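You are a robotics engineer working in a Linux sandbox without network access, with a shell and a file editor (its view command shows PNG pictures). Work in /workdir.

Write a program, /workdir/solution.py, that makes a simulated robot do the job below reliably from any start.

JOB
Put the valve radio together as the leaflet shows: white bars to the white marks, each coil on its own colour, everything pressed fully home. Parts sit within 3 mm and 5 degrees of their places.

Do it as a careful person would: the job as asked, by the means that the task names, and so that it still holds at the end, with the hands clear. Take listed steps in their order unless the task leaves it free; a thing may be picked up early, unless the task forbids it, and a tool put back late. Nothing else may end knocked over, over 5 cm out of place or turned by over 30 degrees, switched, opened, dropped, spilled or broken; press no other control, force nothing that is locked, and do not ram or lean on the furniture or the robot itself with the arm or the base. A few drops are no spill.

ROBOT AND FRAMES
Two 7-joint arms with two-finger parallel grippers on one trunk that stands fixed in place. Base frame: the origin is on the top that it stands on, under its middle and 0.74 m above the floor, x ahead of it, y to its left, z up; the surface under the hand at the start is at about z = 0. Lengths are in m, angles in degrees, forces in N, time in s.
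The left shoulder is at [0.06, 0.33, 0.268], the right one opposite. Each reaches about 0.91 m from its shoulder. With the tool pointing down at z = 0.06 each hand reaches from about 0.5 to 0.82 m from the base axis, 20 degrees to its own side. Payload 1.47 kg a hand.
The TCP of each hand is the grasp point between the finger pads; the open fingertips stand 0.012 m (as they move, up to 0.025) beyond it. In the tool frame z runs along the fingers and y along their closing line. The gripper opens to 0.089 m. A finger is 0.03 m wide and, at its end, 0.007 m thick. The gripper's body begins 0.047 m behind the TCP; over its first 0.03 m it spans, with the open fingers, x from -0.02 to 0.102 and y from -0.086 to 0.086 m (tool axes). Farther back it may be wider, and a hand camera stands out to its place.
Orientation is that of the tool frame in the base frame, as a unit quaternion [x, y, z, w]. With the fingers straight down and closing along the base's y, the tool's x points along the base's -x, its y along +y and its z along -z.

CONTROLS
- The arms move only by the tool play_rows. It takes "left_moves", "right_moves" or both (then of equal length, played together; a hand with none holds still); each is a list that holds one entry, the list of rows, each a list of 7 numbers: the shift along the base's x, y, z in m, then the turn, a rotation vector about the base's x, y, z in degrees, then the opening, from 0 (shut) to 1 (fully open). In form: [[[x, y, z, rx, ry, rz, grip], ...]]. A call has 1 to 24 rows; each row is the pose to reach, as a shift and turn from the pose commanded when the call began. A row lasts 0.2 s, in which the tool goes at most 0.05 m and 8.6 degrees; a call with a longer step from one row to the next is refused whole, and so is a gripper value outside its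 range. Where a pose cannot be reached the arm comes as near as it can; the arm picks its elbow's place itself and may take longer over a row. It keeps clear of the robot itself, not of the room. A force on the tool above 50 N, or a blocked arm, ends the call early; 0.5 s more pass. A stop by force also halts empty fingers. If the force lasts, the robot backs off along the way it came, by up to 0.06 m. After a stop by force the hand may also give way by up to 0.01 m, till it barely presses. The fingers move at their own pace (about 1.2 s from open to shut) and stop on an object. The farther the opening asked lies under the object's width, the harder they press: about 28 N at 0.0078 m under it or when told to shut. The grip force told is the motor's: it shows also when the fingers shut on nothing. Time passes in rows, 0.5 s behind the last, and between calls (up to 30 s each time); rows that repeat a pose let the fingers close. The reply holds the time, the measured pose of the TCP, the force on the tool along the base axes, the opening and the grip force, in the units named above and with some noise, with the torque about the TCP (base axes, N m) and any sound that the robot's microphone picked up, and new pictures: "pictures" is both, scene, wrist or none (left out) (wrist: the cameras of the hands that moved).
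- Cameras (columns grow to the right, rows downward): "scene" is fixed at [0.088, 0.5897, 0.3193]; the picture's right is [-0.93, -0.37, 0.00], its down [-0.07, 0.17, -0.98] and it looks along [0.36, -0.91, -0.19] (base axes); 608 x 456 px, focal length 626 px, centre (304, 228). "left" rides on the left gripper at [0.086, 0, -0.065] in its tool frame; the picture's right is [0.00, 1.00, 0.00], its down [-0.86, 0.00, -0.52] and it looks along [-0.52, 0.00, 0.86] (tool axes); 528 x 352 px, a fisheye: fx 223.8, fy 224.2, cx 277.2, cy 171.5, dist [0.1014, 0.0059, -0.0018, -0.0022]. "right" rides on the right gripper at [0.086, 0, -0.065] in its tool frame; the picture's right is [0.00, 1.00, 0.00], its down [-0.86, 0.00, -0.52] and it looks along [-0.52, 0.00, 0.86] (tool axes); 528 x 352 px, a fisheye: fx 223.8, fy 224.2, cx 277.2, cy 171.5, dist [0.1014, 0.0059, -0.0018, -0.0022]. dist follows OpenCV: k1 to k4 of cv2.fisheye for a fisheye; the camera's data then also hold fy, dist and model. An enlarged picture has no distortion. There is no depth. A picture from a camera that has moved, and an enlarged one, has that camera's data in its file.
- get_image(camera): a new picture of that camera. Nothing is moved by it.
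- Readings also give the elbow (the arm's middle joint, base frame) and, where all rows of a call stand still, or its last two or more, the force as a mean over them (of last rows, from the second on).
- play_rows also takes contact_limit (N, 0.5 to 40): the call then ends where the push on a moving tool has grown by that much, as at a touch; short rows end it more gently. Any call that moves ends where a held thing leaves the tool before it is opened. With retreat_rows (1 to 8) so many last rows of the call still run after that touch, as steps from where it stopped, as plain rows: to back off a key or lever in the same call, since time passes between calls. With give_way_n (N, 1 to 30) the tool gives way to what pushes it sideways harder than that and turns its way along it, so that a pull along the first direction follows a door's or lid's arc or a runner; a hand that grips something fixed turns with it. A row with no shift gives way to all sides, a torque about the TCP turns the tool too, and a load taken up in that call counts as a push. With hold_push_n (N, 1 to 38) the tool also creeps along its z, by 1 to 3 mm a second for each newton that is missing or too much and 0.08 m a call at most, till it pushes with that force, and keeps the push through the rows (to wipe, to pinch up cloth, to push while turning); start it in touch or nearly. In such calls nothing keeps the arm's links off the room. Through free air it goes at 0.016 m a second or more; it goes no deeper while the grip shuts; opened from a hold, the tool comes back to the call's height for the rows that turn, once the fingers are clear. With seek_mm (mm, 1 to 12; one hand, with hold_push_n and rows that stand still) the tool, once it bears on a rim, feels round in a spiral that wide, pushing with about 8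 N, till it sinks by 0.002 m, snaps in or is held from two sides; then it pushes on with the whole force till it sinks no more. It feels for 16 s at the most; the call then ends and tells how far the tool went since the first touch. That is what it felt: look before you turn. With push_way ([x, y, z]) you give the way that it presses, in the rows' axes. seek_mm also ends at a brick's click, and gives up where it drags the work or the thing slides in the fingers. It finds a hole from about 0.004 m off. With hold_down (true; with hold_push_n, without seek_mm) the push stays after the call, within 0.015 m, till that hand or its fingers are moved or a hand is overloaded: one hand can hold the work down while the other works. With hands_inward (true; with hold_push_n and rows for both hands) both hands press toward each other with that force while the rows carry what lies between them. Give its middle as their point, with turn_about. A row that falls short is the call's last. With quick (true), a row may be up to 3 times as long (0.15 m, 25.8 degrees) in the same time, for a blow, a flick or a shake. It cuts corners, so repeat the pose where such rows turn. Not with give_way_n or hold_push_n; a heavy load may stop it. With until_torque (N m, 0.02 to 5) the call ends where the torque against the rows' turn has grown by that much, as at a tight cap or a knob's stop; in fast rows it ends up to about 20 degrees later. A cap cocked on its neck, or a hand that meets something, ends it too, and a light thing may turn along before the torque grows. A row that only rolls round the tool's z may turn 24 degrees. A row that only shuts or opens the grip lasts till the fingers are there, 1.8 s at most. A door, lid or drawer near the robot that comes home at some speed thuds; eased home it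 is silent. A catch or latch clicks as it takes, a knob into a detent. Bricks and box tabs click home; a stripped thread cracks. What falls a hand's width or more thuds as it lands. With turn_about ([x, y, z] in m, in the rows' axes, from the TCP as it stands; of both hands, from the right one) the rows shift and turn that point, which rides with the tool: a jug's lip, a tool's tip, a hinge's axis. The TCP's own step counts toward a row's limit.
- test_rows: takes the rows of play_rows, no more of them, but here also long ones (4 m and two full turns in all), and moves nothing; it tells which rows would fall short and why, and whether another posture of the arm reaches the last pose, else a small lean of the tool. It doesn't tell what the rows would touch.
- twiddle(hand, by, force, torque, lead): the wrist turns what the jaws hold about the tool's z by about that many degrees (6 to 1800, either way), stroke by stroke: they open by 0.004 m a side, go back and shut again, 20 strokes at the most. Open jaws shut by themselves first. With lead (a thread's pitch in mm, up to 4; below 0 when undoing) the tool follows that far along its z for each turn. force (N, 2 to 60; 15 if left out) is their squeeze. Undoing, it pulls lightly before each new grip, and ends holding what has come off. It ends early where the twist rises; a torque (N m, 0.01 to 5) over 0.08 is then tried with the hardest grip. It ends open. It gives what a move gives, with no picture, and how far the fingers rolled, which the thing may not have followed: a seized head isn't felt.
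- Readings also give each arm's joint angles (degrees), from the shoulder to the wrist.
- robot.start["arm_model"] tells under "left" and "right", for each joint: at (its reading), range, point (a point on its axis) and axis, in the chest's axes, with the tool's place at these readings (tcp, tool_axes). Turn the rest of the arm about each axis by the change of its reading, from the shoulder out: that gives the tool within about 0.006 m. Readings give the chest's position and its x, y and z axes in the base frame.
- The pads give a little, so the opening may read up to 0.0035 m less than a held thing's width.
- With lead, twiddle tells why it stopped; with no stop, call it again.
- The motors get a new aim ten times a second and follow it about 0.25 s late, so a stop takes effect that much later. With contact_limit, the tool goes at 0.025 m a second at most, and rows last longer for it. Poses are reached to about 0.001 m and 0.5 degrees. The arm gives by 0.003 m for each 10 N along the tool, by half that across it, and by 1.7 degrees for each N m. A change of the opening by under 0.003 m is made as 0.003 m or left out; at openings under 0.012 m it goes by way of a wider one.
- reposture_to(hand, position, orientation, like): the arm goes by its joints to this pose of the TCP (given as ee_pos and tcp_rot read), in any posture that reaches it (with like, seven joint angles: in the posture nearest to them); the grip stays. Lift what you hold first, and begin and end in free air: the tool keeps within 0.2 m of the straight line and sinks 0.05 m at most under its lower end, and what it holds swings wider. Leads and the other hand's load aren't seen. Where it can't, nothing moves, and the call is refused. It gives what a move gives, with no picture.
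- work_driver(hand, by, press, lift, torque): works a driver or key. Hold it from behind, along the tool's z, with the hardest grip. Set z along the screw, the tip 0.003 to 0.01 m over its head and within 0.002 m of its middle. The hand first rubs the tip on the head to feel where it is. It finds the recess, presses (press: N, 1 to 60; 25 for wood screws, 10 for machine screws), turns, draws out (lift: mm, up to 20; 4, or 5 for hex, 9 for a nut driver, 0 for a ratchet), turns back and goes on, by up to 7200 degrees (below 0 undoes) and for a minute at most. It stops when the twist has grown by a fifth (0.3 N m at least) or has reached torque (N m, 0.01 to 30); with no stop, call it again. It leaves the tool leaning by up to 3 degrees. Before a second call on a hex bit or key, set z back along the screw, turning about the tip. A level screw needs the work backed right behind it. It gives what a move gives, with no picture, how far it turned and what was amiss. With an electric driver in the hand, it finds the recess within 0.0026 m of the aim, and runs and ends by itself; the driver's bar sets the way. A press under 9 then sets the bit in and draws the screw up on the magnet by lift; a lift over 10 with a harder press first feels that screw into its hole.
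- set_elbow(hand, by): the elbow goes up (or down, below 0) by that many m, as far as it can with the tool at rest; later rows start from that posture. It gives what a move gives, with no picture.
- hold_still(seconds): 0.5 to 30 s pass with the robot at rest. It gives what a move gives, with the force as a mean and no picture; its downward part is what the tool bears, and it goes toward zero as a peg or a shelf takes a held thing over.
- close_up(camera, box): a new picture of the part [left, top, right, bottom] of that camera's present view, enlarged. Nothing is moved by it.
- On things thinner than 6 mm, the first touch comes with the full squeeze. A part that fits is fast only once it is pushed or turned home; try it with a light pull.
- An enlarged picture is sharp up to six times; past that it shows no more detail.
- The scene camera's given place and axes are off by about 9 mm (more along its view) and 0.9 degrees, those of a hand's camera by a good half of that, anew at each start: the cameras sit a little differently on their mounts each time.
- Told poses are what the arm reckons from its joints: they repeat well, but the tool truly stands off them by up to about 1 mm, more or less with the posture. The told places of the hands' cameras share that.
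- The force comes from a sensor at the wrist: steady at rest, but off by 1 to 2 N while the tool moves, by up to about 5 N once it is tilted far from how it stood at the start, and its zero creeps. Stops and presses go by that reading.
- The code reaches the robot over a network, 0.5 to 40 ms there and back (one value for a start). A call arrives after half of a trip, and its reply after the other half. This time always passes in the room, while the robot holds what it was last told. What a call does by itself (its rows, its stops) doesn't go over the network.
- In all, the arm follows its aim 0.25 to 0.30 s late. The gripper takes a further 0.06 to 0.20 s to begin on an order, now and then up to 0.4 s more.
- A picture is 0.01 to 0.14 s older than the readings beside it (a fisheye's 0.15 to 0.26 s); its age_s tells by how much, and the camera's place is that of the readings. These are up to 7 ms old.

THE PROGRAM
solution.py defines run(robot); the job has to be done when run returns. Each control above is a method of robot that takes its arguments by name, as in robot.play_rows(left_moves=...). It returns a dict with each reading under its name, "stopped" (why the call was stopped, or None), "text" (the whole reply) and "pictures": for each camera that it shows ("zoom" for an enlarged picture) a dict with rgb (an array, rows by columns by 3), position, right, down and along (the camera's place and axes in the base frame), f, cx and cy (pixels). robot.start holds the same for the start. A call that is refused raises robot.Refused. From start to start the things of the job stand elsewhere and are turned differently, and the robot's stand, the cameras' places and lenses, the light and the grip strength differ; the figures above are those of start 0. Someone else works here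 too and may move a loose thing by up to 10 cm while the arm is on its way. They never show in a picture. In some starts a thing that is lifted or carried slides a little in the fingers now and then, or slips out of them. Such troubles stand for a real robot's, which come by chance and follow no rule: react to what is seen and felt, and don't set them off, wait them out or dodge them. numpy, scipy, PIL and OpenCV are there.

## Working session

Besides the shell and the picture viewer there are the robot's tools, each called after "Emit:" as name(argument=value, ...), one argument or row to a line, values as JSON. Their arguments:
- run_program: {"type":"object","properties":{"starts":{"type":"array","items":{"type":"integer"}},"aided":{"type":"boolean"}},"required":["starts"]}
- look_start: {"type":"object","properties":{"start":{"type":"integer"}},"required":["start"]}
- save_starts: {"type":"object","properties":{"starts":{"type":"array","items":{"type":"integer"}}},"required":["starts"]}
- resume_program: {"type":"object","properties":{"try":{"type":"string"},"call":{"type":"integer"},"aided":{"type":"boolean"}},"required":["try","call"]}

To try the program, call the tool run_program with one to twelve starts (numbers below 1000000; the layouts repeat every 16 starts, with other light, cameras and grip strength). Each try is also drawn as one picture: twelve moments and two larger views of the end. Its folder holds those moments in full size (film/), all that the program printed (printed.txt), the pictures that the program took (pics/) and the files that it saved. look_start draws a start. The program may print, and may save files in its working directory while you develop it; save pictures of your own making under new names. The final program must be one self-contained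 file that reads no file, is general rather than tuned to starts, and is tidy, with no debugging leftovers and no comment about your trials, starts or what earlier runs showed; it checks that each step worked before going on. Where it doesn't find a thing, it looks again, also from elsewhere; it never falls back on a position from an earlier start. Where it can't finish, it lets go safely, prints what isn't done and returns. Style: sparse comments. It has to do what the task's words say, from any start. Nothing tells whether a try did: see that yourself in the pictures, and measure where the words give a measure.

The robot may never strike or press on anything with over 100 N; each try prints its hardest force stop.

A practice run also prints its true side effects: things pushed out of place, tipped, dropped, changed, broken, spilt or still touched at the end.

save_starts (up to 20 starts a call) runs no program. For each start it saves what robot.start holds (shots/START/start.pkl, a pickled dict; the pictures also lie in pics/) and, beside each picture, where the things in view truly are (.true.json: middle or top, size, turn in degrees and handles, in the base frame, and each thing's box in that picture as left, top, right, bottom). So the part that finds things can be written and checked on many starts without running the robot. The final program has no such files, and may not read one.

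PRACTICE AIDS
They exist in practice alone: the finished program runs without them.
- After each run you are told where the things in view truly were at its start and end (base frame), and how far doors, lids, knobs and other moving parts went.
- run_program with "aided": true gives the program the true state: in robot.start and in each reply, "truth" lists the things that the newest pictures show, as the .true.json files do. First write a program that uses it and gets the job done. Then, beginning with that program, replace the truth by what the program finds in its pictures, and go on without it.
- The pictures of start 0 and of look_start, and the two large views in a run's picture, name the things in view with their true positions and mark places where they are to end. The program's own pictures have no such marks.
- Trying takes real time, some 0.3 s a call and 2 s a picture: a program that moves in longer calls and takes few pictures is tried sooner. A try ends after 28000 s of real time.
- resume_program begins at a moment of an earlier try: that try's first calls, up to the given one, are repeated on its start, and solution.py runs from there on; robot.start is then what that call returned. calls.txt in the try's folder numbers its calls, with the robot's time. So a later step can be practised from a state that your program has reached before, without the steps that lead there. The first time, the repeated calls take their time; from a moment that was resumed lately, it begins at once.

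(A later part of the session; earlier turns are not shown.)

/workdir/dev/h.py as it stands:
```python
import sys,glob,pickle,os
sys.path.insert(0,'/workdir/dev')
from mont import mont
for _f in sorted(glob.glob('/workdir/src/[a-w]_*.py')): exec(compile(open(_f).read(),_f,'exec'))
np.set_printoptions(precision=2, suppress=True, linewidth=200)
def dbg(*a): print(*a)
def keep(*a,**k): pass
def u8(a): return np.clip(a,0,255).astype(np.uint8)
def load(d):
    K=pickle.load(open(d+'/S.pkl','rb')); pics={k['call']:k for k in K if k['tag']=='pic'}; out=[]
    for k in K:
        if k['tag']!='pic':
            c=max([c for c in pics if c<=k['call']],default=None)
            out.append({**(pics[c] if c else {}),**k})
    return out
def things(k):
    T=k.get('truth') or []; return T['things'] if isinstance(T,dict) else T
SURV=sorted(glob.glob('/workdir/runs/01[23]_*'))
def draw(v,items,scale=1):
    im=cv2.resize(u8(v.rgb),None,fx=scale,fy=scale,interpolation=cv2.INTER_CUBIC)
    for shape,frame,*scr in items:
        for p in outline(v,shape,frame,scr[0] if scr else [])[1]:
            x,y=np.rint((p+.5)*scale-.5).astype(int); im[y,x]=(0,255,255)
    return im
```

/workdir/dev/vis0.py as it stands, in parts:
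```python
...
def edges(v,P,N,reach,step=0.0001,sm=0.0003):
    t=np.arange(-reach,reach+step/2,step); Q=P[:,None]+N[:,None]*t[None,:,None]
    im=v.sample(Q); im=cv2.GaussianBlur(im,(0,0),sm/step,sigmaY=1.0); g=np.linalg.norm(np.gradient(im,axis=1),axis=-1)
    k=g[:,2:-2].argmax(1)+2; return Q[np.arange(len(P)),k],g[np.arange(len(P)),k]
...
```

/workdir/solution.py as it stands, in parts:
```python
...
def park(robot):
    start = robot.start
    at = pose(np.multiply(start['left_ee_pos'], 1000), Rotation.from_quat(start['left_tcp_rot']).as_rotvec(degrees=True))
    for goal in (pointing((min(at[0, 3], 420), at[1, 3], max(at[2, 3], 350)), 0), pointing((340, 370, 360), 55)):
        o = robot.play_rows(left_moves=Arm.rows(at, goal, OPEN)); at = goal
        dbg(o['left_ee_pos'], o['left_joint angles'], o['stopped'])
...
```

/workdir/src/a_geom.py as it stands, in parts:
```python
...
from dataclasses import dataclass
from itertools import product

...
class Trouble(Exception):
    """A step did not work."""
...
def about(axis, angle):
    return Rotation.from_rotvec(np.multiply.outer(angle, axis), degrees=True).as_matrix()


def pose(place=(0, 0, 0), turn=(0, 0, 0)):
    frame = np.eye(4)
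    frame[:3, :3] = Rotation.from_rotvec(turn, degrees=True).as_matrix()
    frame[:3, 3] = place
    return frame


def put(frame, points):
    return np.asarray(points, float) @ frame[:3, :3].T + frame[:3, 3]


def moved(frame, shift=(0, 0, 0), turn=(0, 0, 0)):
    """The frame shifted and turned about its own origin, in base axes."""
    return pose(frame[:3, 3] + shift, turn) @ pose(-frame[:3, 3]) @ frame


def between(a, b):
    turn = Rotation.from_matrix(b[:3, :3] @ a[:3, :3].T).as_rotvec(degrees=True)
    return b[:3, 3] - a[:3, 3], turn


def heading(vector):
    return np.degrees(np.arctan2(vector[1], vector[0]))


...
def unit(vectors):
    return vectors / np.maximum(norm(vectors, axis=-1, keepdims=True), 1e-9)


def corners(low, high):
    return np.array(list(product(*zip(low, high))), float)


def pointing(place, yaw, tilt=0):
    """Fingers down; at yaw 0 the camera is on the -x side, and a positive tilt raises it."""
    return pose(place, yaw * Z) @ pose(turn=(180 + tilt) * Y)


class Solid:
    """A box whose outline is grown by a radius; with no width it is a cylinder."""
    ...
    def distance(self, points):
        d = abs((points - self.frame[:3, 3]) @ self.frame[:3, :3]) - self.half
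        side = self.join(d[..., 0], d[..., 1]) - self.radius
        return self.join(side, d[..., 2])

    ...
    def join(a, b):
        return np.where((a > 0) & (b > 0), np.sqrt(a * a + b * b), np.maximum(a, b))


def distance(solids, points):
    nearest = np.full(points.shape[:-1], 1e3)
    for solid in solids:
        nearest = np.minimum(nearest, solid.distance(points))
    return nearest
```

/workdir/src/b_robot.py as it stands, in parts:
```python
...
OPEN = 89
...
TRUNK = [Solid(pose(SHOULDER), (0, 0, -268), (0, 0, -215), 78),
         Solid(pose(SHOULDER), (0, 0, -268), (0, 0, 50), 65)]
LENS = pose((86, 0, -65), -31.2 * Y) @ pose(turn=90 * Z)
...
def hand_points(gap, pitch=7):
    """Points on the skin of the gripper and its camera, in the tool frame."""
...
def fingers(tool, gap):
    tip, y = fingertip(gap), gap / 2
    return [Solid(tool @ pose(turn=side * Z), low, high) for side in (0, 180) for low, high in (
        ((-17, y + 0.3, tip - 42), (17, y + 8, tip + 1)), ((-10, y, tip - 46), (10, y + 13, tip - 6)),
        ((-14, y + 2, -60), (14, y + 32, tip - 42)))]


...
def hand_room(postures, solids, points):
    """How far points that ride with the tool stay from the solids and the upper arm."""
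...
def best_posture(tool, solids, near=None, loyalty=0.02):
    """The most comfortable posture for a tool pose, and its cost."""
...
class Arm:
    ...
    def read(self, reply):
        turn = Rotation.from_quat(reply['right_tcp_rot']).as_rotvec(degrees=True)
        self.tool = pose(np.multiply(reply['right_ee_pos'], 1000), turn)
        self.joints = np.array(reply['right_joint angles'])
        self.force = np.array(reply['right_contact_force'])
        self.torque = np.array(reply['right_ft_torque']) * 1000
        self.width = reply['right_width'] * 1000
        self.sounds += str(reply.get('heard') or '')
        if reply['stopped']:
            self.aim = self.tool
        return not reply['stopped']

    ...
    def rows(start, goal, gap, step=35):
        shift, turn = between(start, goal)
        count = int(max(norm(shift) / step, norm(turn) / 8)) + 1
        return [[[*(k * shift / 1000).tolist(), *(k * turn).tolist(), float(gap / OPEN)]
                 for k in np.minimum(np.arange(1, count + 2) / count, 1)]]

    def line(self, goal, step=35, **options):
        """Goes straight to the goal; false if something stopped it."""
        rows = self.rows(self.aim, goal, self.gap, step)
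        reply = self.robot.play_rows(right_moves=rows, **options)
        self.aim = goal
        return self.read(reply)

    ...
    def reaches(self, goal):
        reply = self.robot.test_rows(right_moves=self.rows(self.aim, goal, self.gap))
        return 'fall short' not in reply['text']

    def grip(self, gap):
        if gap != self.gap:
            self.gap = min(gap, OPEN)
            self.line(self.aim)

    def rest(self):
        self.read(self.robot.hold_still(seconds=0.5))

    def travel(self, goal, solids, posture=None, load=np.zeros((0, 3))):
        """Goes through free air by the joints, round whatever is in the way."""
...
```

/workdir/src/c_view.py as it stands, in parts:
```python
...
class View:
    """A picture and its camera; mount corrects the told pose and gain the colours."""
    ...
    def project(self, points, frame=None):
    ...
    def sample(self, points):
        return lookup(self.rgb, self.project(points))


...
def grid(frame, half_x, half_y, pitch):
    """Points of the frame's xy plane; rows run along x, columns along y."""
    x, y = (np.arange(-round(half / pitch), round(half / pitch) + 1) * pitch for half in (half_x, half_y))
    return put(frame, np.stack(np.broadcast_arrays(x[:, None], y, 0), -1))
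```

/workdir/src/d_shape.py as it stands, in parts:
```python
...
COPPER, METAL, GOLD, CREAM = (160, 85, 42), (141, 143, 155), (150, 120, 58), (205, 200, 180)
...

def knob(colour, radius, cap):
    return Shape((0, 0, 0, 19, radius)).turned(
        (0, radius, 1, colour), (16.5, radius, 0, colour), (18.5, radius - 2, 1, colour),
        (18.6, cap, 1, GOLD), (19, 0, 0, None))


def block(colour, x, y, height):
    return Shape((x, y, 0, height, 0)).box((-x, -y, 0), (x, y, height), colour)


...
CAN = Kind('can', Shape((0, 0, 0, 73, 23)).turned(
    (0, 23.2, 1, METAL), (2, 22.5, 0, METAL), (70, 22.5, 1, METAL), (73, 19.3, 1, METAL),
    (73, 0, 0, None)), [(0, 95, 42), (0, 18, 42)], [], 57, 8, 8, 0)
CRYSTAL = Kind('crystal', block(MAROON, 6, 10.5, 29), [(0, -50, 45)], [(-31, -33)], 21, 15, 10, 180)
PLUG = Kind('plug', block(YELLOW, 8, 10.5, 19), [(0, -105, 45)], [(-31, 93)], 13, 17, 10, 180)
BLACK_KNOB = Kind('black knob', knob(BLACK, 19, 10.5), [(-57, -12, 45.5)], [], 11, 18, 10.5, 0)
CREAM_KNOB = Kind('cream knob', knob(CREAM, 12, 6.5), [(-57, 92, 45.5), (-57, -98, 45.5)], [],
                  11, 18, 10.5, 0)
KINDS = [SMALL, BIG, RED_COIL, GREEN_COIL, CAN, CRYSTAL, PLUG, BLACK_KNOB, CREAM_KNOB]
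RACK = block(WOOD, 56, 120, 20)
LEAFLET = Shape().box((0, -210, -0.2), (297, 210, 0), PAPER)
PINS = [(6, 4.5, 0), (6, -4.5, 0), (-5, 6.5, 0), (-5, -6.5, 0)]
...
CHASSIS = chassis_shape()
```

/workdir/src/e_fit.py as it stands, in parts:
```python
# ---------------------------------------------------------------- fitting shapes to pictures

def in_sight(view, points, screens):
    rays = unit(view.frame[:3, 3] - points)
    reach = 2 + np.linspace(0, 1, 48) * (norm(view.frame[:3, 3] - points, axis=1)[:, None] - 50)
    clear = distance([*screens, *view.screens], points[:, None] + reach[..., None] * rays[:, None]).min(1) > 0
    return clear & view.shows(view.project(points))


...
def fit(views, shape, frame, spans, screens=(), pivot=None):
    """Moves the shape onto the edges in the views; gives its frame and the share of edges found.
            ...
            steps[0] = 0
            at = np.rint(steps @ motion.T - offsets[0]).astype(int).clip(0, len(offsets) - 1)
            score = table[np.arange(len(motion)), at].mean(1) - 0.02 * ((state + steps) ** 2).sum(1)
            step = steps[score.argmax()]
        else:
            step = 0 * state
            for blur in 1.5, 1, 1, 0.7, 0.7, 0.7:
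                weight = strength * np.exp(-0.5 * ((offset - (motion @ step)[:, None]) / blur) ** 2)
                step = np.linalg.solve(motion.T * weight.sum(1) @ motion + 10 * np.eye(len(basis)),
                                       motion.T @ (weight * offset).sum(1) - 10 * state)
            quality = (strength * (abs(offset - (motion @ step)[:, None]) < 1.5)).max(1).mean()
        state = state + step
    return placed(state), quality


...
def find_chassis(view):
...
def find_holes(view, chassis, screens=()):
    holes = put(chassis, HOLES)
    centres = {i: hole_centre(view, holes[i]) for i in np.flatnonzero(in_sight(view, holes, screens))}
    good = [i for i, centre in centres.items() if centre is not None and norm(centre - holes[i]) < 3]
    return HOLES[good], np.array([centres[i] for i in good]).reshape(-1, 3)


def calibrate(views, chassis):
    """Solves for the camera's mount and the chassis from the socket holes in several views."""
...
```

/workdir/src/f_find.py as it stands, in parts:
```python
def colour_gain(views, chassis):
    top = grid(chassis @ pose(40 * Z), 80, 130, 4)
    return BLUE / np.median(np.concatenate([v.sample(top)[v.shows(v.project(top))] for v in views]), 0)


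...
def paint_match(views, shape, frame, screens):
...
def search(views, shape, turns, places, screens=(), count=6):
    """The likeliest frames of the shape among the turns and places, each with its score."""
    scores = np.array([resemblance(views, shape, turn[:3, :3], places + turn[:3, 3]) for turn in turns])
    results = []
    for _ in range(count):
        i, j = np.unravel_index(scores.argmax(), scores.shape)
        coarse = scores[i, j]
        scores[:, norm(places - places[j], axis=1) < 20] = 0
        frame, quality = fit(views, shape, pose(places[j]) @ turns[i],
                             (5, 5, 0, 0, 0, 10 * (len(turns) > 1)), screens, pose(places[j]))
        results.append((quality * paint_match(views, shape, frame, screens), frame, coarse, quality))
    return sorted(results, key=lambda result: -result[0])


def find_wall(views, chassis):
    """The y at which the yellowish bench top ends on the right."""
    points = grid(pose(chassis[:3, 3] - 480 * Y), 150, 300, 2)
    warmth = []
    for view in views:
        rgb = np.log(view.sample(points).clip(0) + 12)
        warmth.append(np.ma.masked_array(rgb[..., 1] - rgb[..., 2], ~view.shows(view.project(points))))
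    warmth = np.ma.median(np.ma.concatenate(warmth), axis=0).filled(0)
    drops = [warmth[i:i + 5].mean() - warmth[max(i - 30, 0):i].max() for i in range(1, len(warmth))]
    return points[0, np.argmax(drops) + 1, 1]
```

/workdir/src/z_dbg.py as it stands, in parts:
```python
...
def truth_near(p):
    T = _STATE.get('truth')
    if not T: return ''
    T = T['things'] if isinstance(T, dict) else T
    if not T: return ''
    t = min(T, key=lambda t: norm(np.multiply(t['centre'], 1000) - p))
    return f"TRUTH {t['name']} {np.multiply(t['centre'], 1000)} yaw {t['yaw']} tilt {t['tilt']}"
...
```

View /workdir/v/a.png

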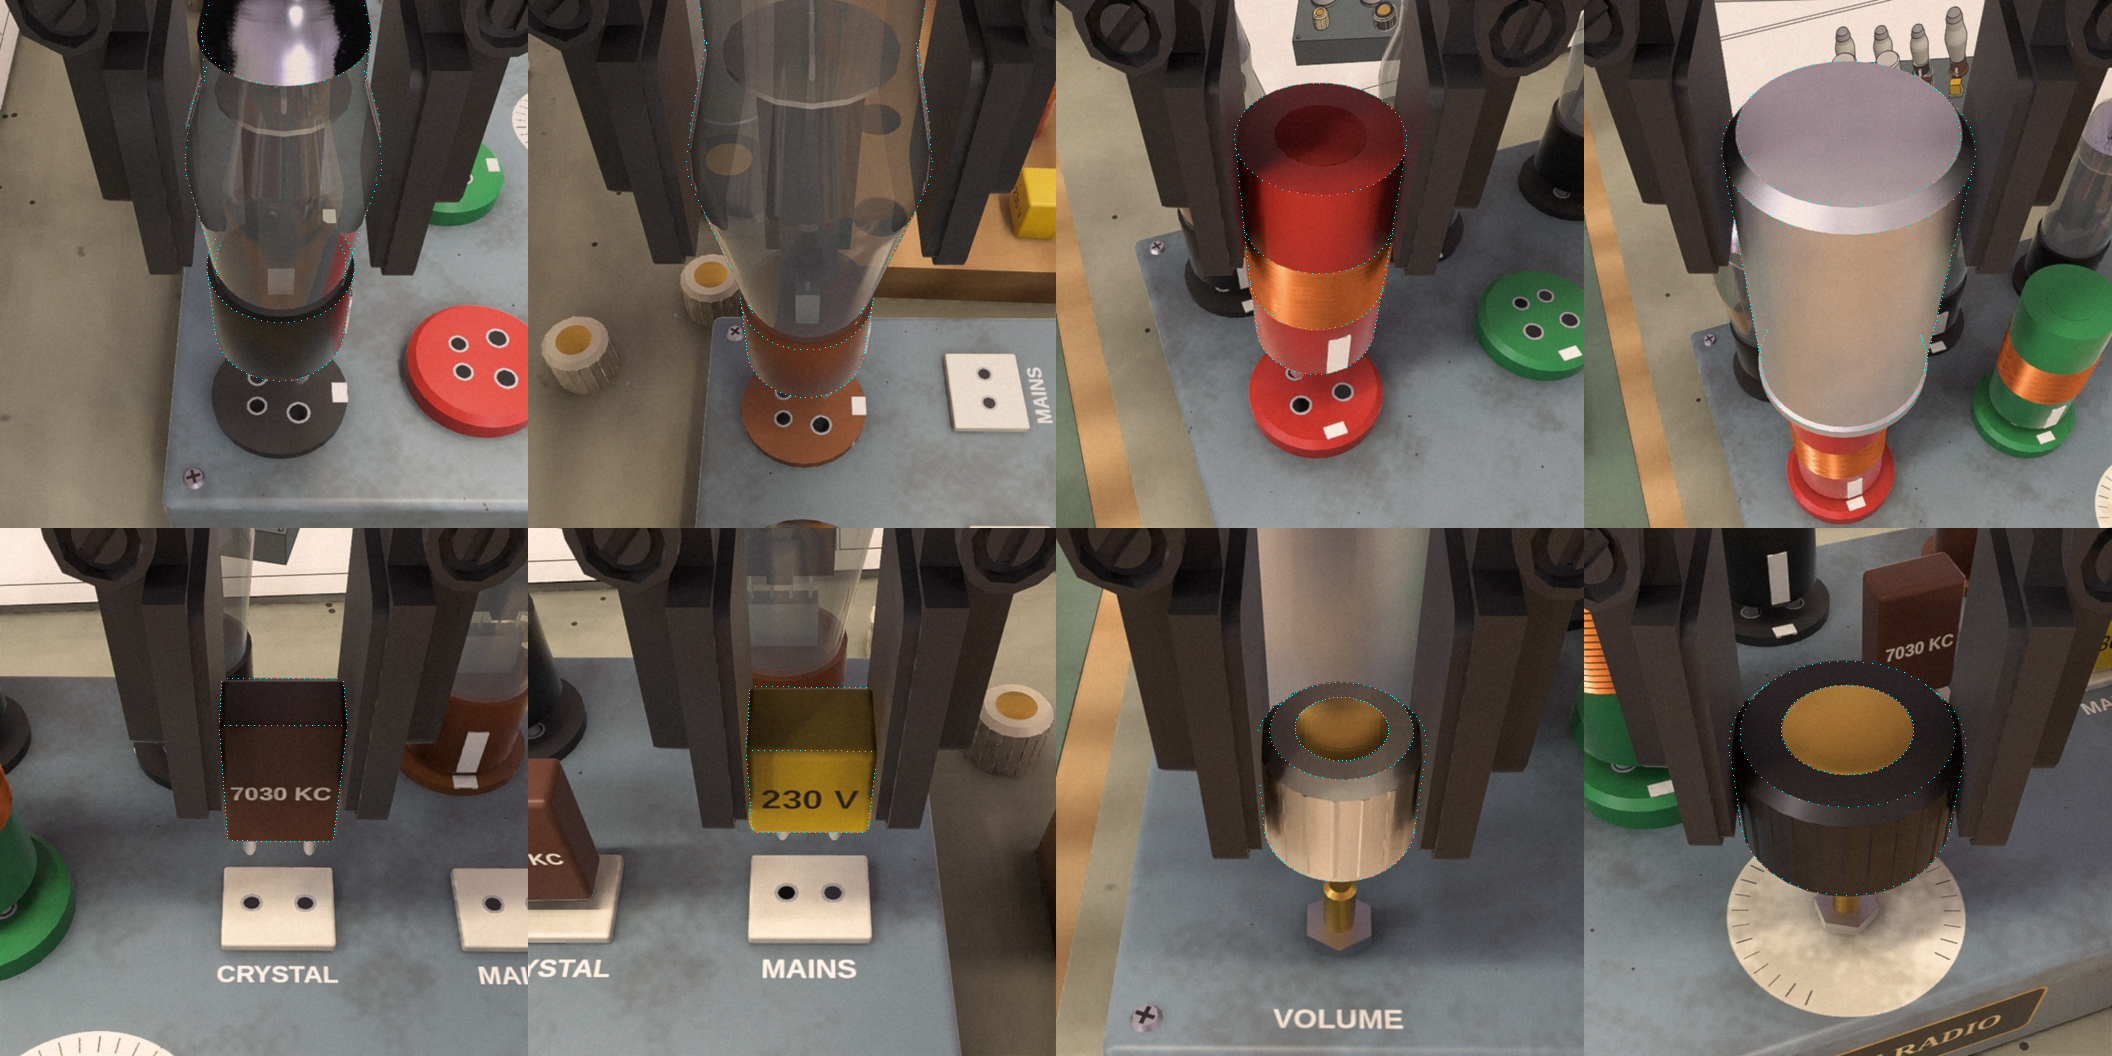

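```bash
cd /workdir; python - <<'E'
s=open('src/d_shape.py').read()
s=s.replace("""(0, 23.2, 1, METAL), (2, 22.5, 0, METAL), (70, 22.5, 1, METAL), (73, 19.3, 1, METAL),
    (73, 0, 0, None))""","""(0, 22.8, 0, None), (1.5, 22.8, 0, None), (1.5, 22, 0, METAL), (70, 22, 1, METAL),
    (73, 19, 1, METAL), (73, 0, 0, None))""")
s=s.replace(".box((-x, -y, 0), (x, y, height), colour)",".box(\n        (0.3 - x, 0.3 - y, 0.3), (x - 0.3, y - 0.3, height - 0.3), colour)")
s=s.replace("""        (0, radius, 1, colour), (16.5, radius, 0, colour), (18.5, radius - 2, 1, colour),
        (18.6, cap, 1, GOLD), (19, 0, 0, None))""","""        (0, radius, 1, colour), (16.8, radius, 0, colour), (19, radius - 2, 1, colour),
        (19.2, 0.55 * radius, 1, GOLD), (19.3, 0, 0, None))""").replace("radius, cap)","radius)").replace("19, 10.5)","19)").replace("12, 6.5)","12)")
open('src/d_shape.py','w').write(s)
s=open('src/e_fit.py').read()
s=s.replace("""                step = np.linalg.solve(motion.T * weight.sum(1) @ motion + 10 * np.eye(len(basis)),
                                       motion.T @ (weight * offset).sum(1) - 10 * state)""","""                pull = 1 + 0.1 * weight.sum()
                step = np.linalg.solve(motion.T * weight.sum(1) @ motion + pull * np.eye(len(basis)),
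                                       motion.T @ (weight * offset).sum(1) - pull * state)""")
open('src/e_fit.py','w').write(s)
s=open('src/f_find.py').read()
s=s.replace("        coarse = scores[i, j]\n","").replace("(quality * paint_match(views, shape, frame, screens), frame, coarse, quality)","(quality * np.sqrt(paint_match(views, shape, frame, screens)), frame)")
s=s.replace("def find_wall",'''def bar_turn(view, frame, screens):
    """How far round from its expected side the white bar shows, or None."""
    angles = np.arange(-180, 180, 0.5)
    out = about(Z, angles) @ -X
    points = put(frame, 15.1 * out + np.linspace(4, 11, 5)[:, None, None] * Z)
    white = np.log(view.sample(points).min(-1).mean(0).clip(0) + 20)
    facing = (unit(view.frame[:3, 3] - points[2]) * (out @ frame[:3, :3].T)).sum(1)
    seen = (facing > 0.1) & in_sight(view, points[2], screens)

    def mean(low, high):
        return np.mean([np.roll(white, -i) for i in range(2 * low, 2 * high + 1)], axis=0)

    score = seen * (mean(-9, 9) - (mean(-17, -10) + mean(10, 17)) / 2)
    contrast = mean(-6, 6) - np.maximum(mean(-18, -13), mean(13, 18))
    return angles[score.argmax()] if score.max() > 0.2 and contrast[score.argmax()] > 0.25 else None


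def find_wall''')
open('src/f_find.py','w').write(s)
E
cat > src/g_job.py <<'E'
# ---------------------------------------------------------------- planning a grasp

@dataclass(eq=False)
class Part:
    kind: Kind
    frame: np.ndarray
    home: bool = False


@dataclass
class Stop:
    """A tool pose among things, and the pose and posture from which the hand comes down to it."""
    tool: np.ndarray
    above: np.ndarray
    posture: np.ndarray
    cost: float


def plan_stop(tool, foot, solids, skin):
    low, cost = best_posture(tool, solids)
    if low is None or hand_room(low, [], skin)[0] < 2:
        return None
    for shortfall in 0, 30, 60, 90, 120:
        above = moved(tool, (190 - foot - shortfall) * Z)
        high, more = best_posture(above, solids, low, 0.3)
        if high is not None and abs(high[6] - low[6]) < 30 and hand_room(high, solids, skin)[0] > 2:
            return Stop(tool, above, high, cost + best_posture(above, solids)[1] / 2 + shortfall / 6)
    return None


def plan_grasp(kind, frame, seat, solids, shunned):
    """The best way to take a part so that it can also be set down: key, gap, pick stop, place stop."""
    x, y, _, _, radius = np.max(kind.shape.blocks, axis=0)
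    yaws = range(-180, 180, 90 if kind.period == 180 else 10)
    gaps = {yaw: 2 * (radius + (x if yaw % 180 else y)) + 12 for yaw in yaws}
    skins = {gap: hand_points(gap) for gap in set(gaps.values())}
    near = [s for s in solids + TRUNK if s.distance(np.array([frame, seat])[:, :3, 3]).min() < 170]
    ends = frame, seat

    def tool_at(end, yaw, tilt):
        return ends[end] @ pointing(kind.hold * Z, yaw, tilt) @ pose(-kind.depth * Z)

    @cache
    def tightness(end, yaw, tilt):
        room = distance(near, put(tool_at(end, yaw, tilt), skins[gaps[yaw]]) + 3 * Z).min()
        return np.inf if room < 1 else 0.6 * max(0, 8 - room) ** 2

    @cache
    def stop(end, yaw, tilt):
        return plan_stop(tool_at(end, yaw, tilt), ends[end][2, 3], solids, skins[gaps[yaw]])

    options = []
    for yaw, tilt, spin in product(yaws, range(-30, 31, 5), range(0, 360, kind.period or 10)):
        final = (yaw + spin + 180) % 360 - 180
        cost = tightness(0, yaw, tilt) + tightness(1, final, tilt) + 0.4 * abs(tilt)
        cost += 8 * (kind.period == 360 and abs(yaw) > 50)  # the camera would not see the bar
        cost += sum(30 / (1 + abs(yaw - a) / 10 + abs(tilt - b) / 5) for a, b in shunned)
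        options.append((cost, yaw, final, tilt))
    best, plan = np.inf, None
    for cost, yaw, final, tilt in sorted(options):
        if cost < best and (pick := stop(0, yaw, tilt)) and (place := stop(1, final, tilt)):
            if cost + pick.cost + place.cost < best:
                best, plan = cost + pick.cost + place.cost, ((yaw, tilt), gaps[yaw], pick, place)
                info = f'plan {yaw} {final} {tilt} cost {best:.0f} tight {tightness(0, yaw, tilt):.0f} {tightness(1, final, tilt):.0f} stops {pick.cost:.0f} {place.cost:.0f} lift {(pick.above - pick.tool)[2, 3]:.0f} {pick.posture.round()}'  # dbg
    if plan is None:
        raise Trouble('no grasp has room')
    dbg(kind.name, info)
    return plan


def viewpoint(target, away, yaw, tilt):
    tool = pointing((0, 0, 0), yaw, tilt)
    return moved(tool, target - put(tool @ LENS, away * about(X, 14) @ Z))


# ---------------------------------------------------------------- the bench as seen

class Bench:
    def __init__(self, arm):
        self.arm = arm
        self.fisheye = View(arm.robot.start['pictures']['right'], pose())
        self.lens = inv(arm.tool) @ self.fisheye.told
        self.mount, self.gain = pose(), 1
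        self.chassis = self.rack = None
        self.parts = []
        self.furniture = [  # a cautious guess until the bench has been seen
            Solid(pose(), (-900, -900, -99), (900, 900, 150)),
            Solid(pose(), (550, -900, 0), (900, 900, 270)),
            Solid(pose(), (-900, -2000, 0), (900, min(arm.tool[1, 3] - 85, -520), 2000))]

    def solids(self, but=None):
        solids = list(self.furniture)
        if self.chassis is not None and but is not CHASSIS:
            solids += CHASSIS.solids(self.chassis)
        if self.rack is not None and but is not RACK:
            solids += RACK.solids(self.rack)
        return solids + [s for p in self.parts if p is not but for s in p.kind.shape.solids(p.frame)]

    def picture(self, points=None):
        """An enlarged view round the points, or the whole view."""
        arm = self.arm
        if not arm.still:
            arm.rest()
        if points is None:
            picture = arm.robot.get_image(camera='right')['pictures']['right']
        else:
            pixels = self.fisheye.project(points, arm.tool @ self.lens @ self.mount)
            size = np.array(self.fisheye.rgb.shape[1::-1])
            half = np.clip(np.ptp(pixels, axis=0).max() / 2 + 4, 45, 145)
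            middle = ((pixels.min(0) + pixels.max(0)) / 2).clip(half, size - half)
            box = np.r_[middle - half, middle + half].astype(int).tolist()
            picture = arm.robot.close_up(camera='right', box=box)['pictures']['zoom']
        keep('view', mount=self.mount, gain=self.gain, tool=arm.tool, width=arm.width, chassis=self.chassis, rack=self.rack, parts=[(p.kind.name, p.frame, p.home) for p in self.parts])
        return View(picture, self.mount, self.gain, fingers(arm.tool, arm.width))

    def picture_of(self, kind, frame, margin):
        x, y, _, top, radius = np.max(kind.shape.blocks, axis=0)
        side = max(x, y) + radius + margin
        return self.picture(put(frame, corners((-side, -side, -margin), (side, side, top + margin))))

    def tour(self, stations, half=None):
        """Views from each station (target, distance, yaw, tilt) that can be reached."""
        views = []
        self.arm.grip(OPEN)
        for target, away, yaw, tilt in stations:
            solids, options = self.solids(), []
            for turn, back in product((0, -20, 20, -45, 45), (0, 40, 80)):
                tool = viewpoint(target + back * Y, away, yaw + turn, tilt)
                posture, cost = best_posture(tool, solids, self.arm.joints)
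                if posture is not None and hand_room(posture, solids, hand_points(OPEN, 16))[0] > 25:
                    options.append((cost + abs(turn) / 4 + back / 5, tool, posture))
            if options:
                _, tool, posture = min(options, key=lambda option: option[0])
                self.arm.travel(tool, solids, posture)
                views.append(self.picture(half and target + corners((-half, -half, 0), (half, half, 0))))
        return views

    def learn(self):
        """Finds the chassis, calibrates the camera on it and maps the furniture."""
        for x, y, yaw in (310, -290, 25), (300, -170, 60), (330, -330, -90):
            wide = self.tour([(np.array([x, y, 0]), 450, yaw, 17)])
            chassis = find_chassis(wide[0]) if wide else None
            if chassis is not None:
                break
        else:
            raise Trouble('the chassis is not in sight')
        self.chassis, self.gain = chassis, colour_gain(wide, chassis)
        self.map_furniture(wide)
        top = put(chassis, 45 * Z)
        views = self.tour([(top, 230, 60, 30), (top, 210, 175, 20), (top, 230, -90, -10),
                           (top, 200, -60, 20), (top, 220, 0, -5)], 120)
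        self.gain = self.gain * colour_gain(views, chassis)
        self.mount, self.chassis = calibrate(views, chassis)
        self.map_furniture(wide + self.tour([(put(self.chassis, (120, -130, 0)), 330, 180, 17)]))
        self.furniture.pop()

    def map_furniture(self, views):
        views = [View(view.picture, self.mount, self.gain, view.screens) for view in views]
        origin = pose(self.chassis[:3, 3])
        wall = find_wall(views, self.chassis) - origin[1, 3]
        slopes = [pose(turn=yaw * Z) @ pose(turn=-62 * Y) for yaw in range(-12, 13, 2)]
        spots = grid(origin @ pose((200, -110, 0)), 80, 170, 5).reshape(-1, 3)
        score, leaflet = search(views, LEAFLET, slopes, spots, count=3)[0]
        dbg('wall', wall, 'leaflet', score, leaflet[:3, 3])
        half = 214 if score > 0.2 else 900
        self.furniture = [
            Solid(origin, (-900, -900, -99), (900, 900, 0)),
            Solid(origin, (-900, -2000, 0), (900, wall + 3, 2000)),
            Solid(origin, (400, -900, 0), (900, 900, 2000)),
            Solid(leaflet, (-5, -half, -250), (303, half, 4)),
            Solid(origin, (-100, 190, 0), (400, 900, 110)),  # the neighbouring kit
            Solid(origin, (-400, -900, 0), (400, -150, 135))]  # parts not yet seen

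    def survey(self):
        """Finds every part that is not home yet."""
        stations = [(put(pose(self.chassis[:3, 3]), (x, y, 0)), 350, yaw, tilt) for x, y, yaw, tilt in (
            (120, -130, 180, 17), (100, -300, -100, 17), (-60, -300, -90, 10))]
        views = self.tour(stations, 300)
        self.identify(views)

    def identify(self, views):
        self.parts, self.rack = [part for part in self.parts if part.home], None
        spots = grid(pose(self.chassis[:3, 3] - 180 * Y), 280, 320, 4).reshape(-1, 3)

        def free(margin):
            return spots[distance(self.solids(), spots + 15 * Z) > margin]

        def wanted(kind):
            return len(kind.seats) - sum(part.kind is kind for part in self.parts)

        if wanted(PLUG):
            turns = [pose(20 * Z, yaw * Z) for yaw in range(0, 180, 30)]
            plug = search(views, PLUG.shape, turns, free(8), self.solids(), 3)[0][1]
            turns = [pose(turn=yaw * Z) @ inv(pose((*PLUG.slots[0], 20))) for yaw in range(0, 360, 2)]
            score, self.rack = search(views, RACK, turns, plug[None, :3, 3], self.solids(), 1)[0]
            dbg('rack', score, self.rack[:3, 3], heading(self.rack[:, 0]))
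            for kind in KINDS:
                found = [fit(views, kind.shape, self.rack @ pose((*slot, 20)), (3, 3, 0, 0, 0, 0)) for slot in kind.slots]
                dbg(kind.name, [round(float(q), 2) for f, q in found])
                self.parts += [Part(kind, f) for f, q in found if q > 0.33][:wanted(kind)]
        for kind in KINDS:
            if wanted(kind) and not kind.slots:
                found = search(views, kind.shape, [pose()], free(10), self.solids())
                dbg(kind.name, [(round(float(q), 2), f[:2, 3].round()) for q, f in found[:3]])
                self.parts += [Part(kind, f) for q, f in found if q > 0.28][:wanted(kind)]

    def locate(self, part, reach):
        """Looks at a loose part again; gives how far it is from where it was thought to be."""
        view = self.picture_of(part.kind, part.frame, 2 * reach + 5)
        spans = reach, reach, 0, 0, 0, 4 * (part.kind.period == 180)
        frame, quality = fit([view], part.kind.shape, part.frame, spans, self.solids(part),
                             pose(part.frame[:3, 3]))
        paint = paint_match([view], part.kind.shape, frame, self.solids(part))
        bar = bar_turn(view, frame, self.solids(part)) if part.kind.period == 360 else None
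        keep('locate', kind=part.kind.name, frame=frame)
        dbg(' locate', between(part.frame, frame)[0], frame[:3, 3], f'{heading(frame[:, 0]):.1f} q{quality:.2f} p{paint:.2f} bar {bar}', truth_near(frame[:3, 3]))
        if quality < 0.35:
            raise Trouble('it is not where it was')
        shift, part.frame = norm(frame[:3, 3] - part.frame[:3, 3]), frame
        return shift


# ---------------------------------------------------------------- the work

class Fitter:
    def __init__(self, robot):
        self.arm = Arm(robot)
        self.bench = Bench(self.arm)

    def park_left(self):
        start = self.arm.robot.start
        x, y, z = np.multiply(start['left_ee_pos'], 1000)
        way = [pose((x, y, z), Rotation.from_quat(start['left_tcp_rot']).as_rotvec(degrees=True)),
               pointing((min(x, 420), y, max(z, 350)), 0), pointing((340, 370, 360), 55)]
        for a, b in zip(way, way[1:]):
            self.arm.robot.play_rows(left_moves=Arm.rows(a, b, OPEN))

    def take(self, part, seat, shunned):
        """Grips the part and gives the stops at which it is taken and set down."""
        arm, bench, kind = self.arm, self.bench, part.kind
        for _ in range(5):
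            key, gap, pick, place = plan_grasp(kind, part.frame, seat, bench.solids(part), shunned)
            grasp = inv(part.frame) @ pick.tool
            arm.grip(gap)
            arm.travel(pick.above, bench.solids(), pick.posture)
            if not arm.reaches(pick.tool):
                dbg(' not in reach')
                shunned.append(key)
            elif bench.locate(part, 6) < 3:
                break
        else:
            raise Trouble('could not get at it')
        clear = np.max(kind.shape.blocks, axis=0)[3] - kind.hold + 30
        if not arm.line(moved(part.frame @ grasp, clear * Z), 20):
            raise Trouble('something is in the way')
        bench.locate(part, 3)
        if not arm.line(part.frame @ grasp, contact_limit=8):
            raise Trouble('the fingers met something')
        arm.grip(0)
        arm.rest()
        dbg(' gripped', arm.width, between(part.frame @ grasp, arm.tool))
        if abs(arm.width - (gap - 12)) > 3.5:
            raise Trouble('the grasp missed')
        return pick, place, grasp

    def in_hand(self, view, part, hold, spans=(1, 0.5, 5, 0, 5, 0)):
        tool = self.arm.tool
        frame, quality = fit([view], part.kind.shape, tool @ hold, spans, self.bench.solids(part),
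                             tool @ pose(part.kind.depth * Z))
        bar = bar_turn(view, frame, self.bench.solids(part)) if part.kind.period == 360 else None
        keep('hand', kind=part.kind.name, frame=frame, hold=hold)
        dbg(' in hand', *between(pose(), inv(tool @ hold) @ frame), f'q{quality:.2f} bar {bar} at', frame[:3, 3], f'{heading(frame[:, 0]):.1f}', truth_near(put(frame, 20 * Z)))
        return inv(tool) @ frame, quality, bar

    def push(self, goal, floor, limit, axis=None):
        """Presses down, yielding sideways, until a snap, the floor or the force limit."""
        arm = self.arm
        for _ in range(30):
            force, torque = arm.force - self.zero[0], arm.torque - self.zero[1]
            off = goal[:3, 3] - arm.tool[:3, 3]
            twist = 0 if axis is None else (torque - np.cross(axis - arm.tool[:3, 3], force))[2]
            dbg('   push', -off, force, round(twist))
            if 'snap' in arm.sounds or -off[2] < floor or force[2] > limit - 1 or norm(force) > 46:
                break
            shift = 0.2 * force + 0.3 * off
            shift[2] = -min(2, 0.25 * (limit - force[2]) + 0.2)
            if not arm.line(moved(arm.aim, shift, np.clip(twist / 40, -3, 3) * (abs(twist) > 35) * Z)):
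                break
        return arm.tool[2, 3] - goal[2, 3]

    def touch_down(self, goal, height):
        """Settles exactly over the goal and comes down until something is felt."""
        arm = self.arm
        over = moved(goal, height * Z)
        for _ in range(3):
            shift, turn = between(arm.tool, over)
            if norm(shift[:2]) < 0.35 and abs(shift[2]) < 2 and norm(turn) < 0.7:
                break
            if not arm.line(moved(arm.aim, shift, turn), 10):
                raise Trouble('something is in the way')
        arm.rest()
        self.zero = arm.force, arm.torque
        arm.shift(-height * Z, 3, contact_limit=4)

    def install(self, part, spot, shunned):
        arm, bench, kind = self.arm, self.bench, part.kind
        pick, place, grasp = self.take(part, bench.chassis @ pose(spot), shunned)
        seat = inv(bench.chassis) @ place.tool @ inv(grasp)
        view = bench.picture_of(kind, part.frame, 6)
        hold, quality, _ = self.in_hand(view, part, inv(arm.tool) @ part.frame, (1, 1, 0, 0, 0, 0))
        if quality < 0.4:
            hold = inv(arm.tool) @ part.frame
        first = self.in_hand(view, part, hold)[0] if quality > 0.4 else hold
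        width = arm.width
        arm.shift(18 * Z, 6)
        arm.line(moved(arm.aim, (pick.above - arm.aim)[2, 3] * Z), 25)
        load = put(hold, np.r_[kind.shape.edges[::25, 0], np.array(PINS) - kind.stroke * Z])
        if abs(arm.width - width) < 3:
            arm.travel(place.above, bench.solids(part), place.posture, load)
        if abs(arm.width - width) > 3:
            raise Trouble('it slipped out')
        self.in_hand(bench.picture_of(kind, arm.tool @ hold, 6), part, first)
        arm.line(moved(place.tool, (95 if kind is CAN else 35) * Z), 20)
        for attempt in range(3):
            now, quality, bar = self.in_hand(bench.picture_of(kind, arm.tool @ hold, 6), part, first)
            shift, turn = between(first, now)
            if norm(shift) > 1.2 or norm(turn) > 1.2:
                dbg(' SLID', shift, turn)
                hold, first = now @ inv(first) @ hold, now
            if bar is not None and abs(bar) > 1.5:
                hold, first = hold @ pose(turn=bar * Z), first @ pose(turn=bar * Z)
            part.frame = arm.tool @ hold
            view = bench.picture(put(bench.chassis @ seat, corners((-50, -50, 0), (50, 50, 0))))
            chassis, quality = fit([view], CHASSIS, bench.chassis, (2, 2, 0, 0, 0, 0), bench.solids(CHASSIS))
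            keep('seat', frame=chassis)
            holes, centres = find_holes(view, chassis, bench.solids(CHASSIS))  # dbg
            dbg(' chassis', between(bench.chassis, chassis)[0], f'q{quality:.2f}', len(holes), len(holes) and np.median(centres - put(bench.chassis, holes), 0))
            goal = chassis @ seat @ inv(hold)
            arm.sounds = ''
            self.touch_down(goal, 70 if kind is CAN else kind.stroke + 4)
            left = self.push(goal, -2 if kind.stroke == 10.5 else 5, 20 if kind.stroke == 10.5 else 14, put(chassis @ seat, 0 * Z) if kind.period else None)
            arm.shift((arm.tool - arm.aim)[2, 3] * Z)
            if left < kind.stroke - 3 or kind is CAN:
                break
            dbg(' MISSED', left)
            self.in_hand(bench.picture_of(kind, arm.tool @ hold, 6), part, first)
            arm.shift(20 * Z, 10)
        else:
            raise Trouble('it does not go in')
        self.in_hand(bench.picture_of(kind, arm.tool @ hold, 6), part, first)
        arm.grip(width + 12)
        part.frame, part.home = chassis @ seat, True
        top = np.max(kind.shape.blocks, axis=0)[3]
        goal = pointing(put(part.frame, (top + 25) * Z), heading(arm.tool[:, 1]) - 90)
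        arm.line(moved(arm.aim, (goal[2, 3] + 25 - arm.tool[2, 3]) * Z), 20)
        arm.line(moved(goal, 25 * Z))
        if 'snap' not in arm.sounds:
            arm.grip(0)
            self.touch_down(goal, 12)
            self.push(goal, 1, 44)
            arm.line(moved(goal, 25 * Z), 10)
            arm.grip(width + 12)
        view = bench.picture_of(kind, part.frame, 10)
        frame, quality = fit([view], kind.shape, part.frame, (0.5, 0.5, 5, 0, 0, 0), bench.solids(part))
        bar = bar_turn(view, frame, self.bench.solids(part)) if part.kind.period == 360 else None
        keep('done', kind=kind.name, frame=frame)
        dbg(' DONE', arm.sounds, between(part.frame, frame)[0], f'q{quality:.2f} bar {bar}', truth_near(put(frame, 20 * Z)))
        arm.line(moved(arm.aim, (215 - arm.aim[2, 3]) * Z))

    def work(self):
        self.park_left()
        self.bench.learn()
        self.bench.survey()
        for kind in KINDS:
            for spot in kind.seats:
                shunned = []
                for attempt in range(2):
                    try:
                        loose = [p for p in self.bench.parts if p.kind is kind and not p.home]
                        if not loose:
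                            raise Trouble('not found')
                        self.install(loose[0], spot, shunned)
                        break
                    except Trouble as trouble:
                        dbg('TROUBLE', kind.name, trouble)
                        self.bench.picture()
                        if self.arm.gap == 0 and self.arm.width > 5:
                            return
                        self.arm.line(moved(self.arm.aim, max(0, 215 - self.arm.aim[2, 3]) * Z))
                        self.bench.survey()


def run(robot):
    Fitter(robot).work()
E
python - <<'E'
s=open('/workdir/src/a_geom.py').read()
s=s.replace("from itertools","from functools import cache\nfrom itertools")
open('/workdir/src/a_geom.py','w').write(s)
s=open('/workdir/src/b_robot.py').read()
s=s.replace("        self.sounds += str(","        self.still = False\n        self.sounds += str(").replace("hold_still(seconds=0.5))\n","hold_still(seconds=0.5))\n        self.still = True\n")
open('/workdir/src/b_robot.py','w').write(s)
E
cat > mk.sh <<'E'
cd /workdir; cat src/[a-w]_*.py src/z_dbg.py > solution.py; python -c "import solution"
E
sh mk.sh; cat > dev/t4.py <<'E'
exec(open('dev/h.py').read())
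import time
from multiprocessing import Pool
FO=pickle.load(open('dev/found.pkl','rb'))
def one(d):
    global dbg
    out=[]; dbg=lambda *a: out.append(' '.join(map(str,a)))
    F=FO[d]; B=Bench.__new__(Bench); B.chassis=F['C']; B.rack=F['rack']; o=pose(F['C'][:3,3]); wall=F['wall']-o[1,3]
    B.furniture=[Solid(o,(-900,-900,-99),(900,900,0)),Solid(o,(-900,-2000,0),(900,wall+3,2000)),Solid(o,(400,-900,0),(900,900,2000)),Solid(F['L']@pose(turn=-2*Y),(-5,-214,-250),(303,214,4)),Solid(o,(-100,190,0),(400,900,110))]
    B.parts=[Part(k,f) for k in KINDS for f in ([F['rack']@pose((*s,20)) for s in k.slots] or F[k.name])]
    res=[]
    for k in KINDS:
        for s in k.seats:
            p=[p for p in B.parts if p.kind is k and not p.home][0]; seat=B.chassis@pose(s)
            try:
                plan_grasp(k,p.frame,seat,B.solids(p),[]); w=out[-1].split('plan')[1].split(); res.append(f"{k.name[:3]} {w[0]}/{w[1]}/{w[2]} c{w[4]}"+(f"[t{w[6]},{w[7]} s{w[9]},{w[10]} l{w[12]}]" if int(w[4])>22 else ''))
            except Trouble as e: res.append(k.name+' FAIL')
            p.frame,p.home=seat,True
    return d[-2:]+' '+' | '.join(res)
if __name__=='__main__':
    for r in Pool(2).map(one,SURV): print(r)
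E
time OMP_NUM_THREADS=1 python dev/t4.py
```

```text
17 sma -50/-50/-5 c6 | sma -50/-50/5 c3 | sma -50/-50/0 c0 | big -50/-50/0 c1 | red -30/-30/10 c7 | gre 20/20/5 c3 | can -170/-180/0 c0 | can -90/20/-5 c3 | cry -180/0/-30 c27[t0,14 s0,1 l170] | plu -180/0/-10 c8 | bla -170/-160/0 c1 | cre 70/-180/0 c0 | cre 90/-120/-5 c4
19 sma -50/-50/0 c1 | sma -50/-50/5 c3 | sma 90/90/-10 c35[t3,0 s20,0 l170] | big -40/-40/5 c3 | red 20/20/-10 c5 | gre 0/0/5 c4 | can -180/150/0 c1 | can -180/-180/0 c1 | cry 90/-90/5 c28[t0,24 s0,1 l170] | plug FAIL | bla 160/-140/-5 c4 | cre -160/-180/0 c1 | cre -60/40/15 c18
16 sma -50/-50/0 c1 | sma -50/-50/5 c3 | sma -50/-50/0 c1 | big -40/-40/0 c1 | red -40/-40/0 c1 | gre 10/10/0 c1 | can 140/-130/5 c2 | can 60/160/0 c1 | cry -180/0/-30 c27[t0,14 s0,1 l170] | plu -180/0/-5 c3 | bla -180/-160/0 c1 | cre 80/-180/0 c1 | cre 150/-110/0 c4
20 sma -50/-50/-10 c10 | sma -50/-50/5 c3 | sma -50/-50/0 c1 | big 50/50/0 c0 | red -40/-40/5 c5 | gre 0/0/0 c1 | can -150/150/0 c0 | can -90/-170/-5 c3 | cry -90/-90/5 c28[t0,24 s1,0 l170] | plu -180/0/-10 c16 | bla -180/-170/0 c1 | cre 130/-170/0 c3 | cre -160/-100/0 c1
21 sma -110/-110/-5 c11 | sma 130/130/0 c10 | sma 50/50/15 c15 | big -50/-50/10 c5 | red 10/10/25 c12 | gre -140/-140/-10 c15 | can -80/-130/-5 c2 | can 60/160/0 c1 | cry 0/-180/30 c26[t0,14 s0,0 l169] | plu -180/0/-25 c32[t19,0 s2,2 l169] | bla -140/-160/0 c1 | cre -140/20/-5 c18 | cre -160/-120/0 c2
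22 sma -50/-50/-10 c9 | sma -50/-50/5 c2 | sma -50/-50/0 c1 | big -30/-30/0 c0 | red 30/30/15 c9 | gre -130/-130/-10 c14 | can -180/-180/0 c0 | can -120/160/0 c1 | cry -180/0/-30 c26[t0,14 s0,0 l170] | plu -180/0/-15 c13 | bla 140/-20/-5 c2 | cre -160/170/0 c0 | cre 90/-80/0 c2
23 sma -50/-50/0 c2 | sma -50/-50/5 c3 | sma -50/-50/0 c1 | big -50/-50/0 c1 | red -20/-20/15 c7 | gre 10/10/10 c6 | can -180/-180/0 c0 | can -70/170/-10 c4 | cry -180/0/-30 c27[t0,14 s0,0 l170] | plu -180/0/-10 c8 | bla -180/-160/0 c1 | cre -80/-160/0 c1 | cre -140/-50/0 c2
24 sma -50/-50/-5 c4 | sma -50/-50/5 c3 | sma -50/-50/0 c1 | big -50/-50/0 c1 | red -40/-40/0 c1 | gre 20/20/15 c7 | can -140/-180/0 c1 | can -70/-160/0 c2 | cry -180/0/-30 c26[t0,14 s0,1 l170] | plu -180/0/-5 c3 | bla 80/-160/0 c1 | cre 70/-170/0 c4 | cre 140/-110/0 c2
25 sma -50/-50/-15 c8 | sma -50/-50/5 c3 | sma -50/-50/0 c1 | big -50/-50/0 c0 | red -40/-40/5 c2 | gre -120/-120/-15 c14 | can 60/-180/0 c1 | can -90/10/-10 c4 | cry -180/0/-30 c27[t0,14 s0,0 l170] | plu -180/0/-5 c4 | bla 120/-160/0 c1 | cre 70/-180/0 c0 | cre -180/150/0 c2
26 sma -50/-50/-5 c3 | sma -50/-50/5 c3 | sma -50/-50/0 c1 | big -40/-40/0 c1 | red -40/-40/0 c2 | gre 10/10/0 c1 | can -180/-180/0 c0 | can -70/170/-10 c4 | cry -180/0/-30 c26[t0,14 s0,0 l170] | plu -180/0/-5 c3 | bla 110/-160/0 c1 | cre 130/20/-5 c5 | cre -160/70/0 c2
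27 sma -50/-50/0 c1 | sma -50/-50/5 c3 | sma 90/90/-15 c53[t23,0 s16,0 l170] | big -50/-50/10 c5 | red 20/20/-10 c6 | gre -50/-50/-20 c9 | can -90/150/-5 c2 | can -170/-160/0 c0 | cry 90/-90/5 c29[t0,24 s2,1 l170] | plug FAIL | bla -70/-140/-5 c4 | cre 130/10/-5 c4 | cre 90/150/-15 c18
29 sma 0/0/0 c1 | sma -50/-50/5 c3 | sma -50/-50/0 c2 | big -50/-50/0 c2 | red -30/-30/15 c10 | gre -10/-10/10 c5 | can -90/150/-5 c4 | can 40/-170/0 c1 | cry -180/0/-30 c26[t0,14 s0,0 l170] | plu -180/0/-15 c15 | bla 50/-160/0 c1 | cre -140/170/0 c1 | cre -110/-70/0 c2
30 sma -50/-50/0 c1 | sma -50/-50/5 c3 | sma 90/90/-10 c41[t3,0 s26,0 l170] | big 50/50/-10 c5 | red 20/20/-5 c4 | gre 0/0/20 c9 | can -180/150/0 c1 | can 90/-160/0 c0 | cry 90/-90/5 c28[t0,24 s1,1 l170] | plug FAIL | bla 120/-140/-5 c4 | cre 100/-180/0 c3 | cre -90/40/15 c18
31 sma 0/0/0 c2 | sma -50/-50/5 c3 | sma -50/-50/0 c2 | big -50/-50/0 c1 | red -30/-30/15 c9 | gre -10/-10/5 c3 | can -80/-160/-10 c4 | can -150/-180/0 c1 | cry -180/0/-30 c26[t0,14 s0,0 l170] | plu -180/0/-15 c15 | bla -170/-160/0 c1 | cre -150/-160/0 c1 | cre -160/-130/0 c2
real	4m24.014s
user	8m2.788s
sys	0m0.200s
```

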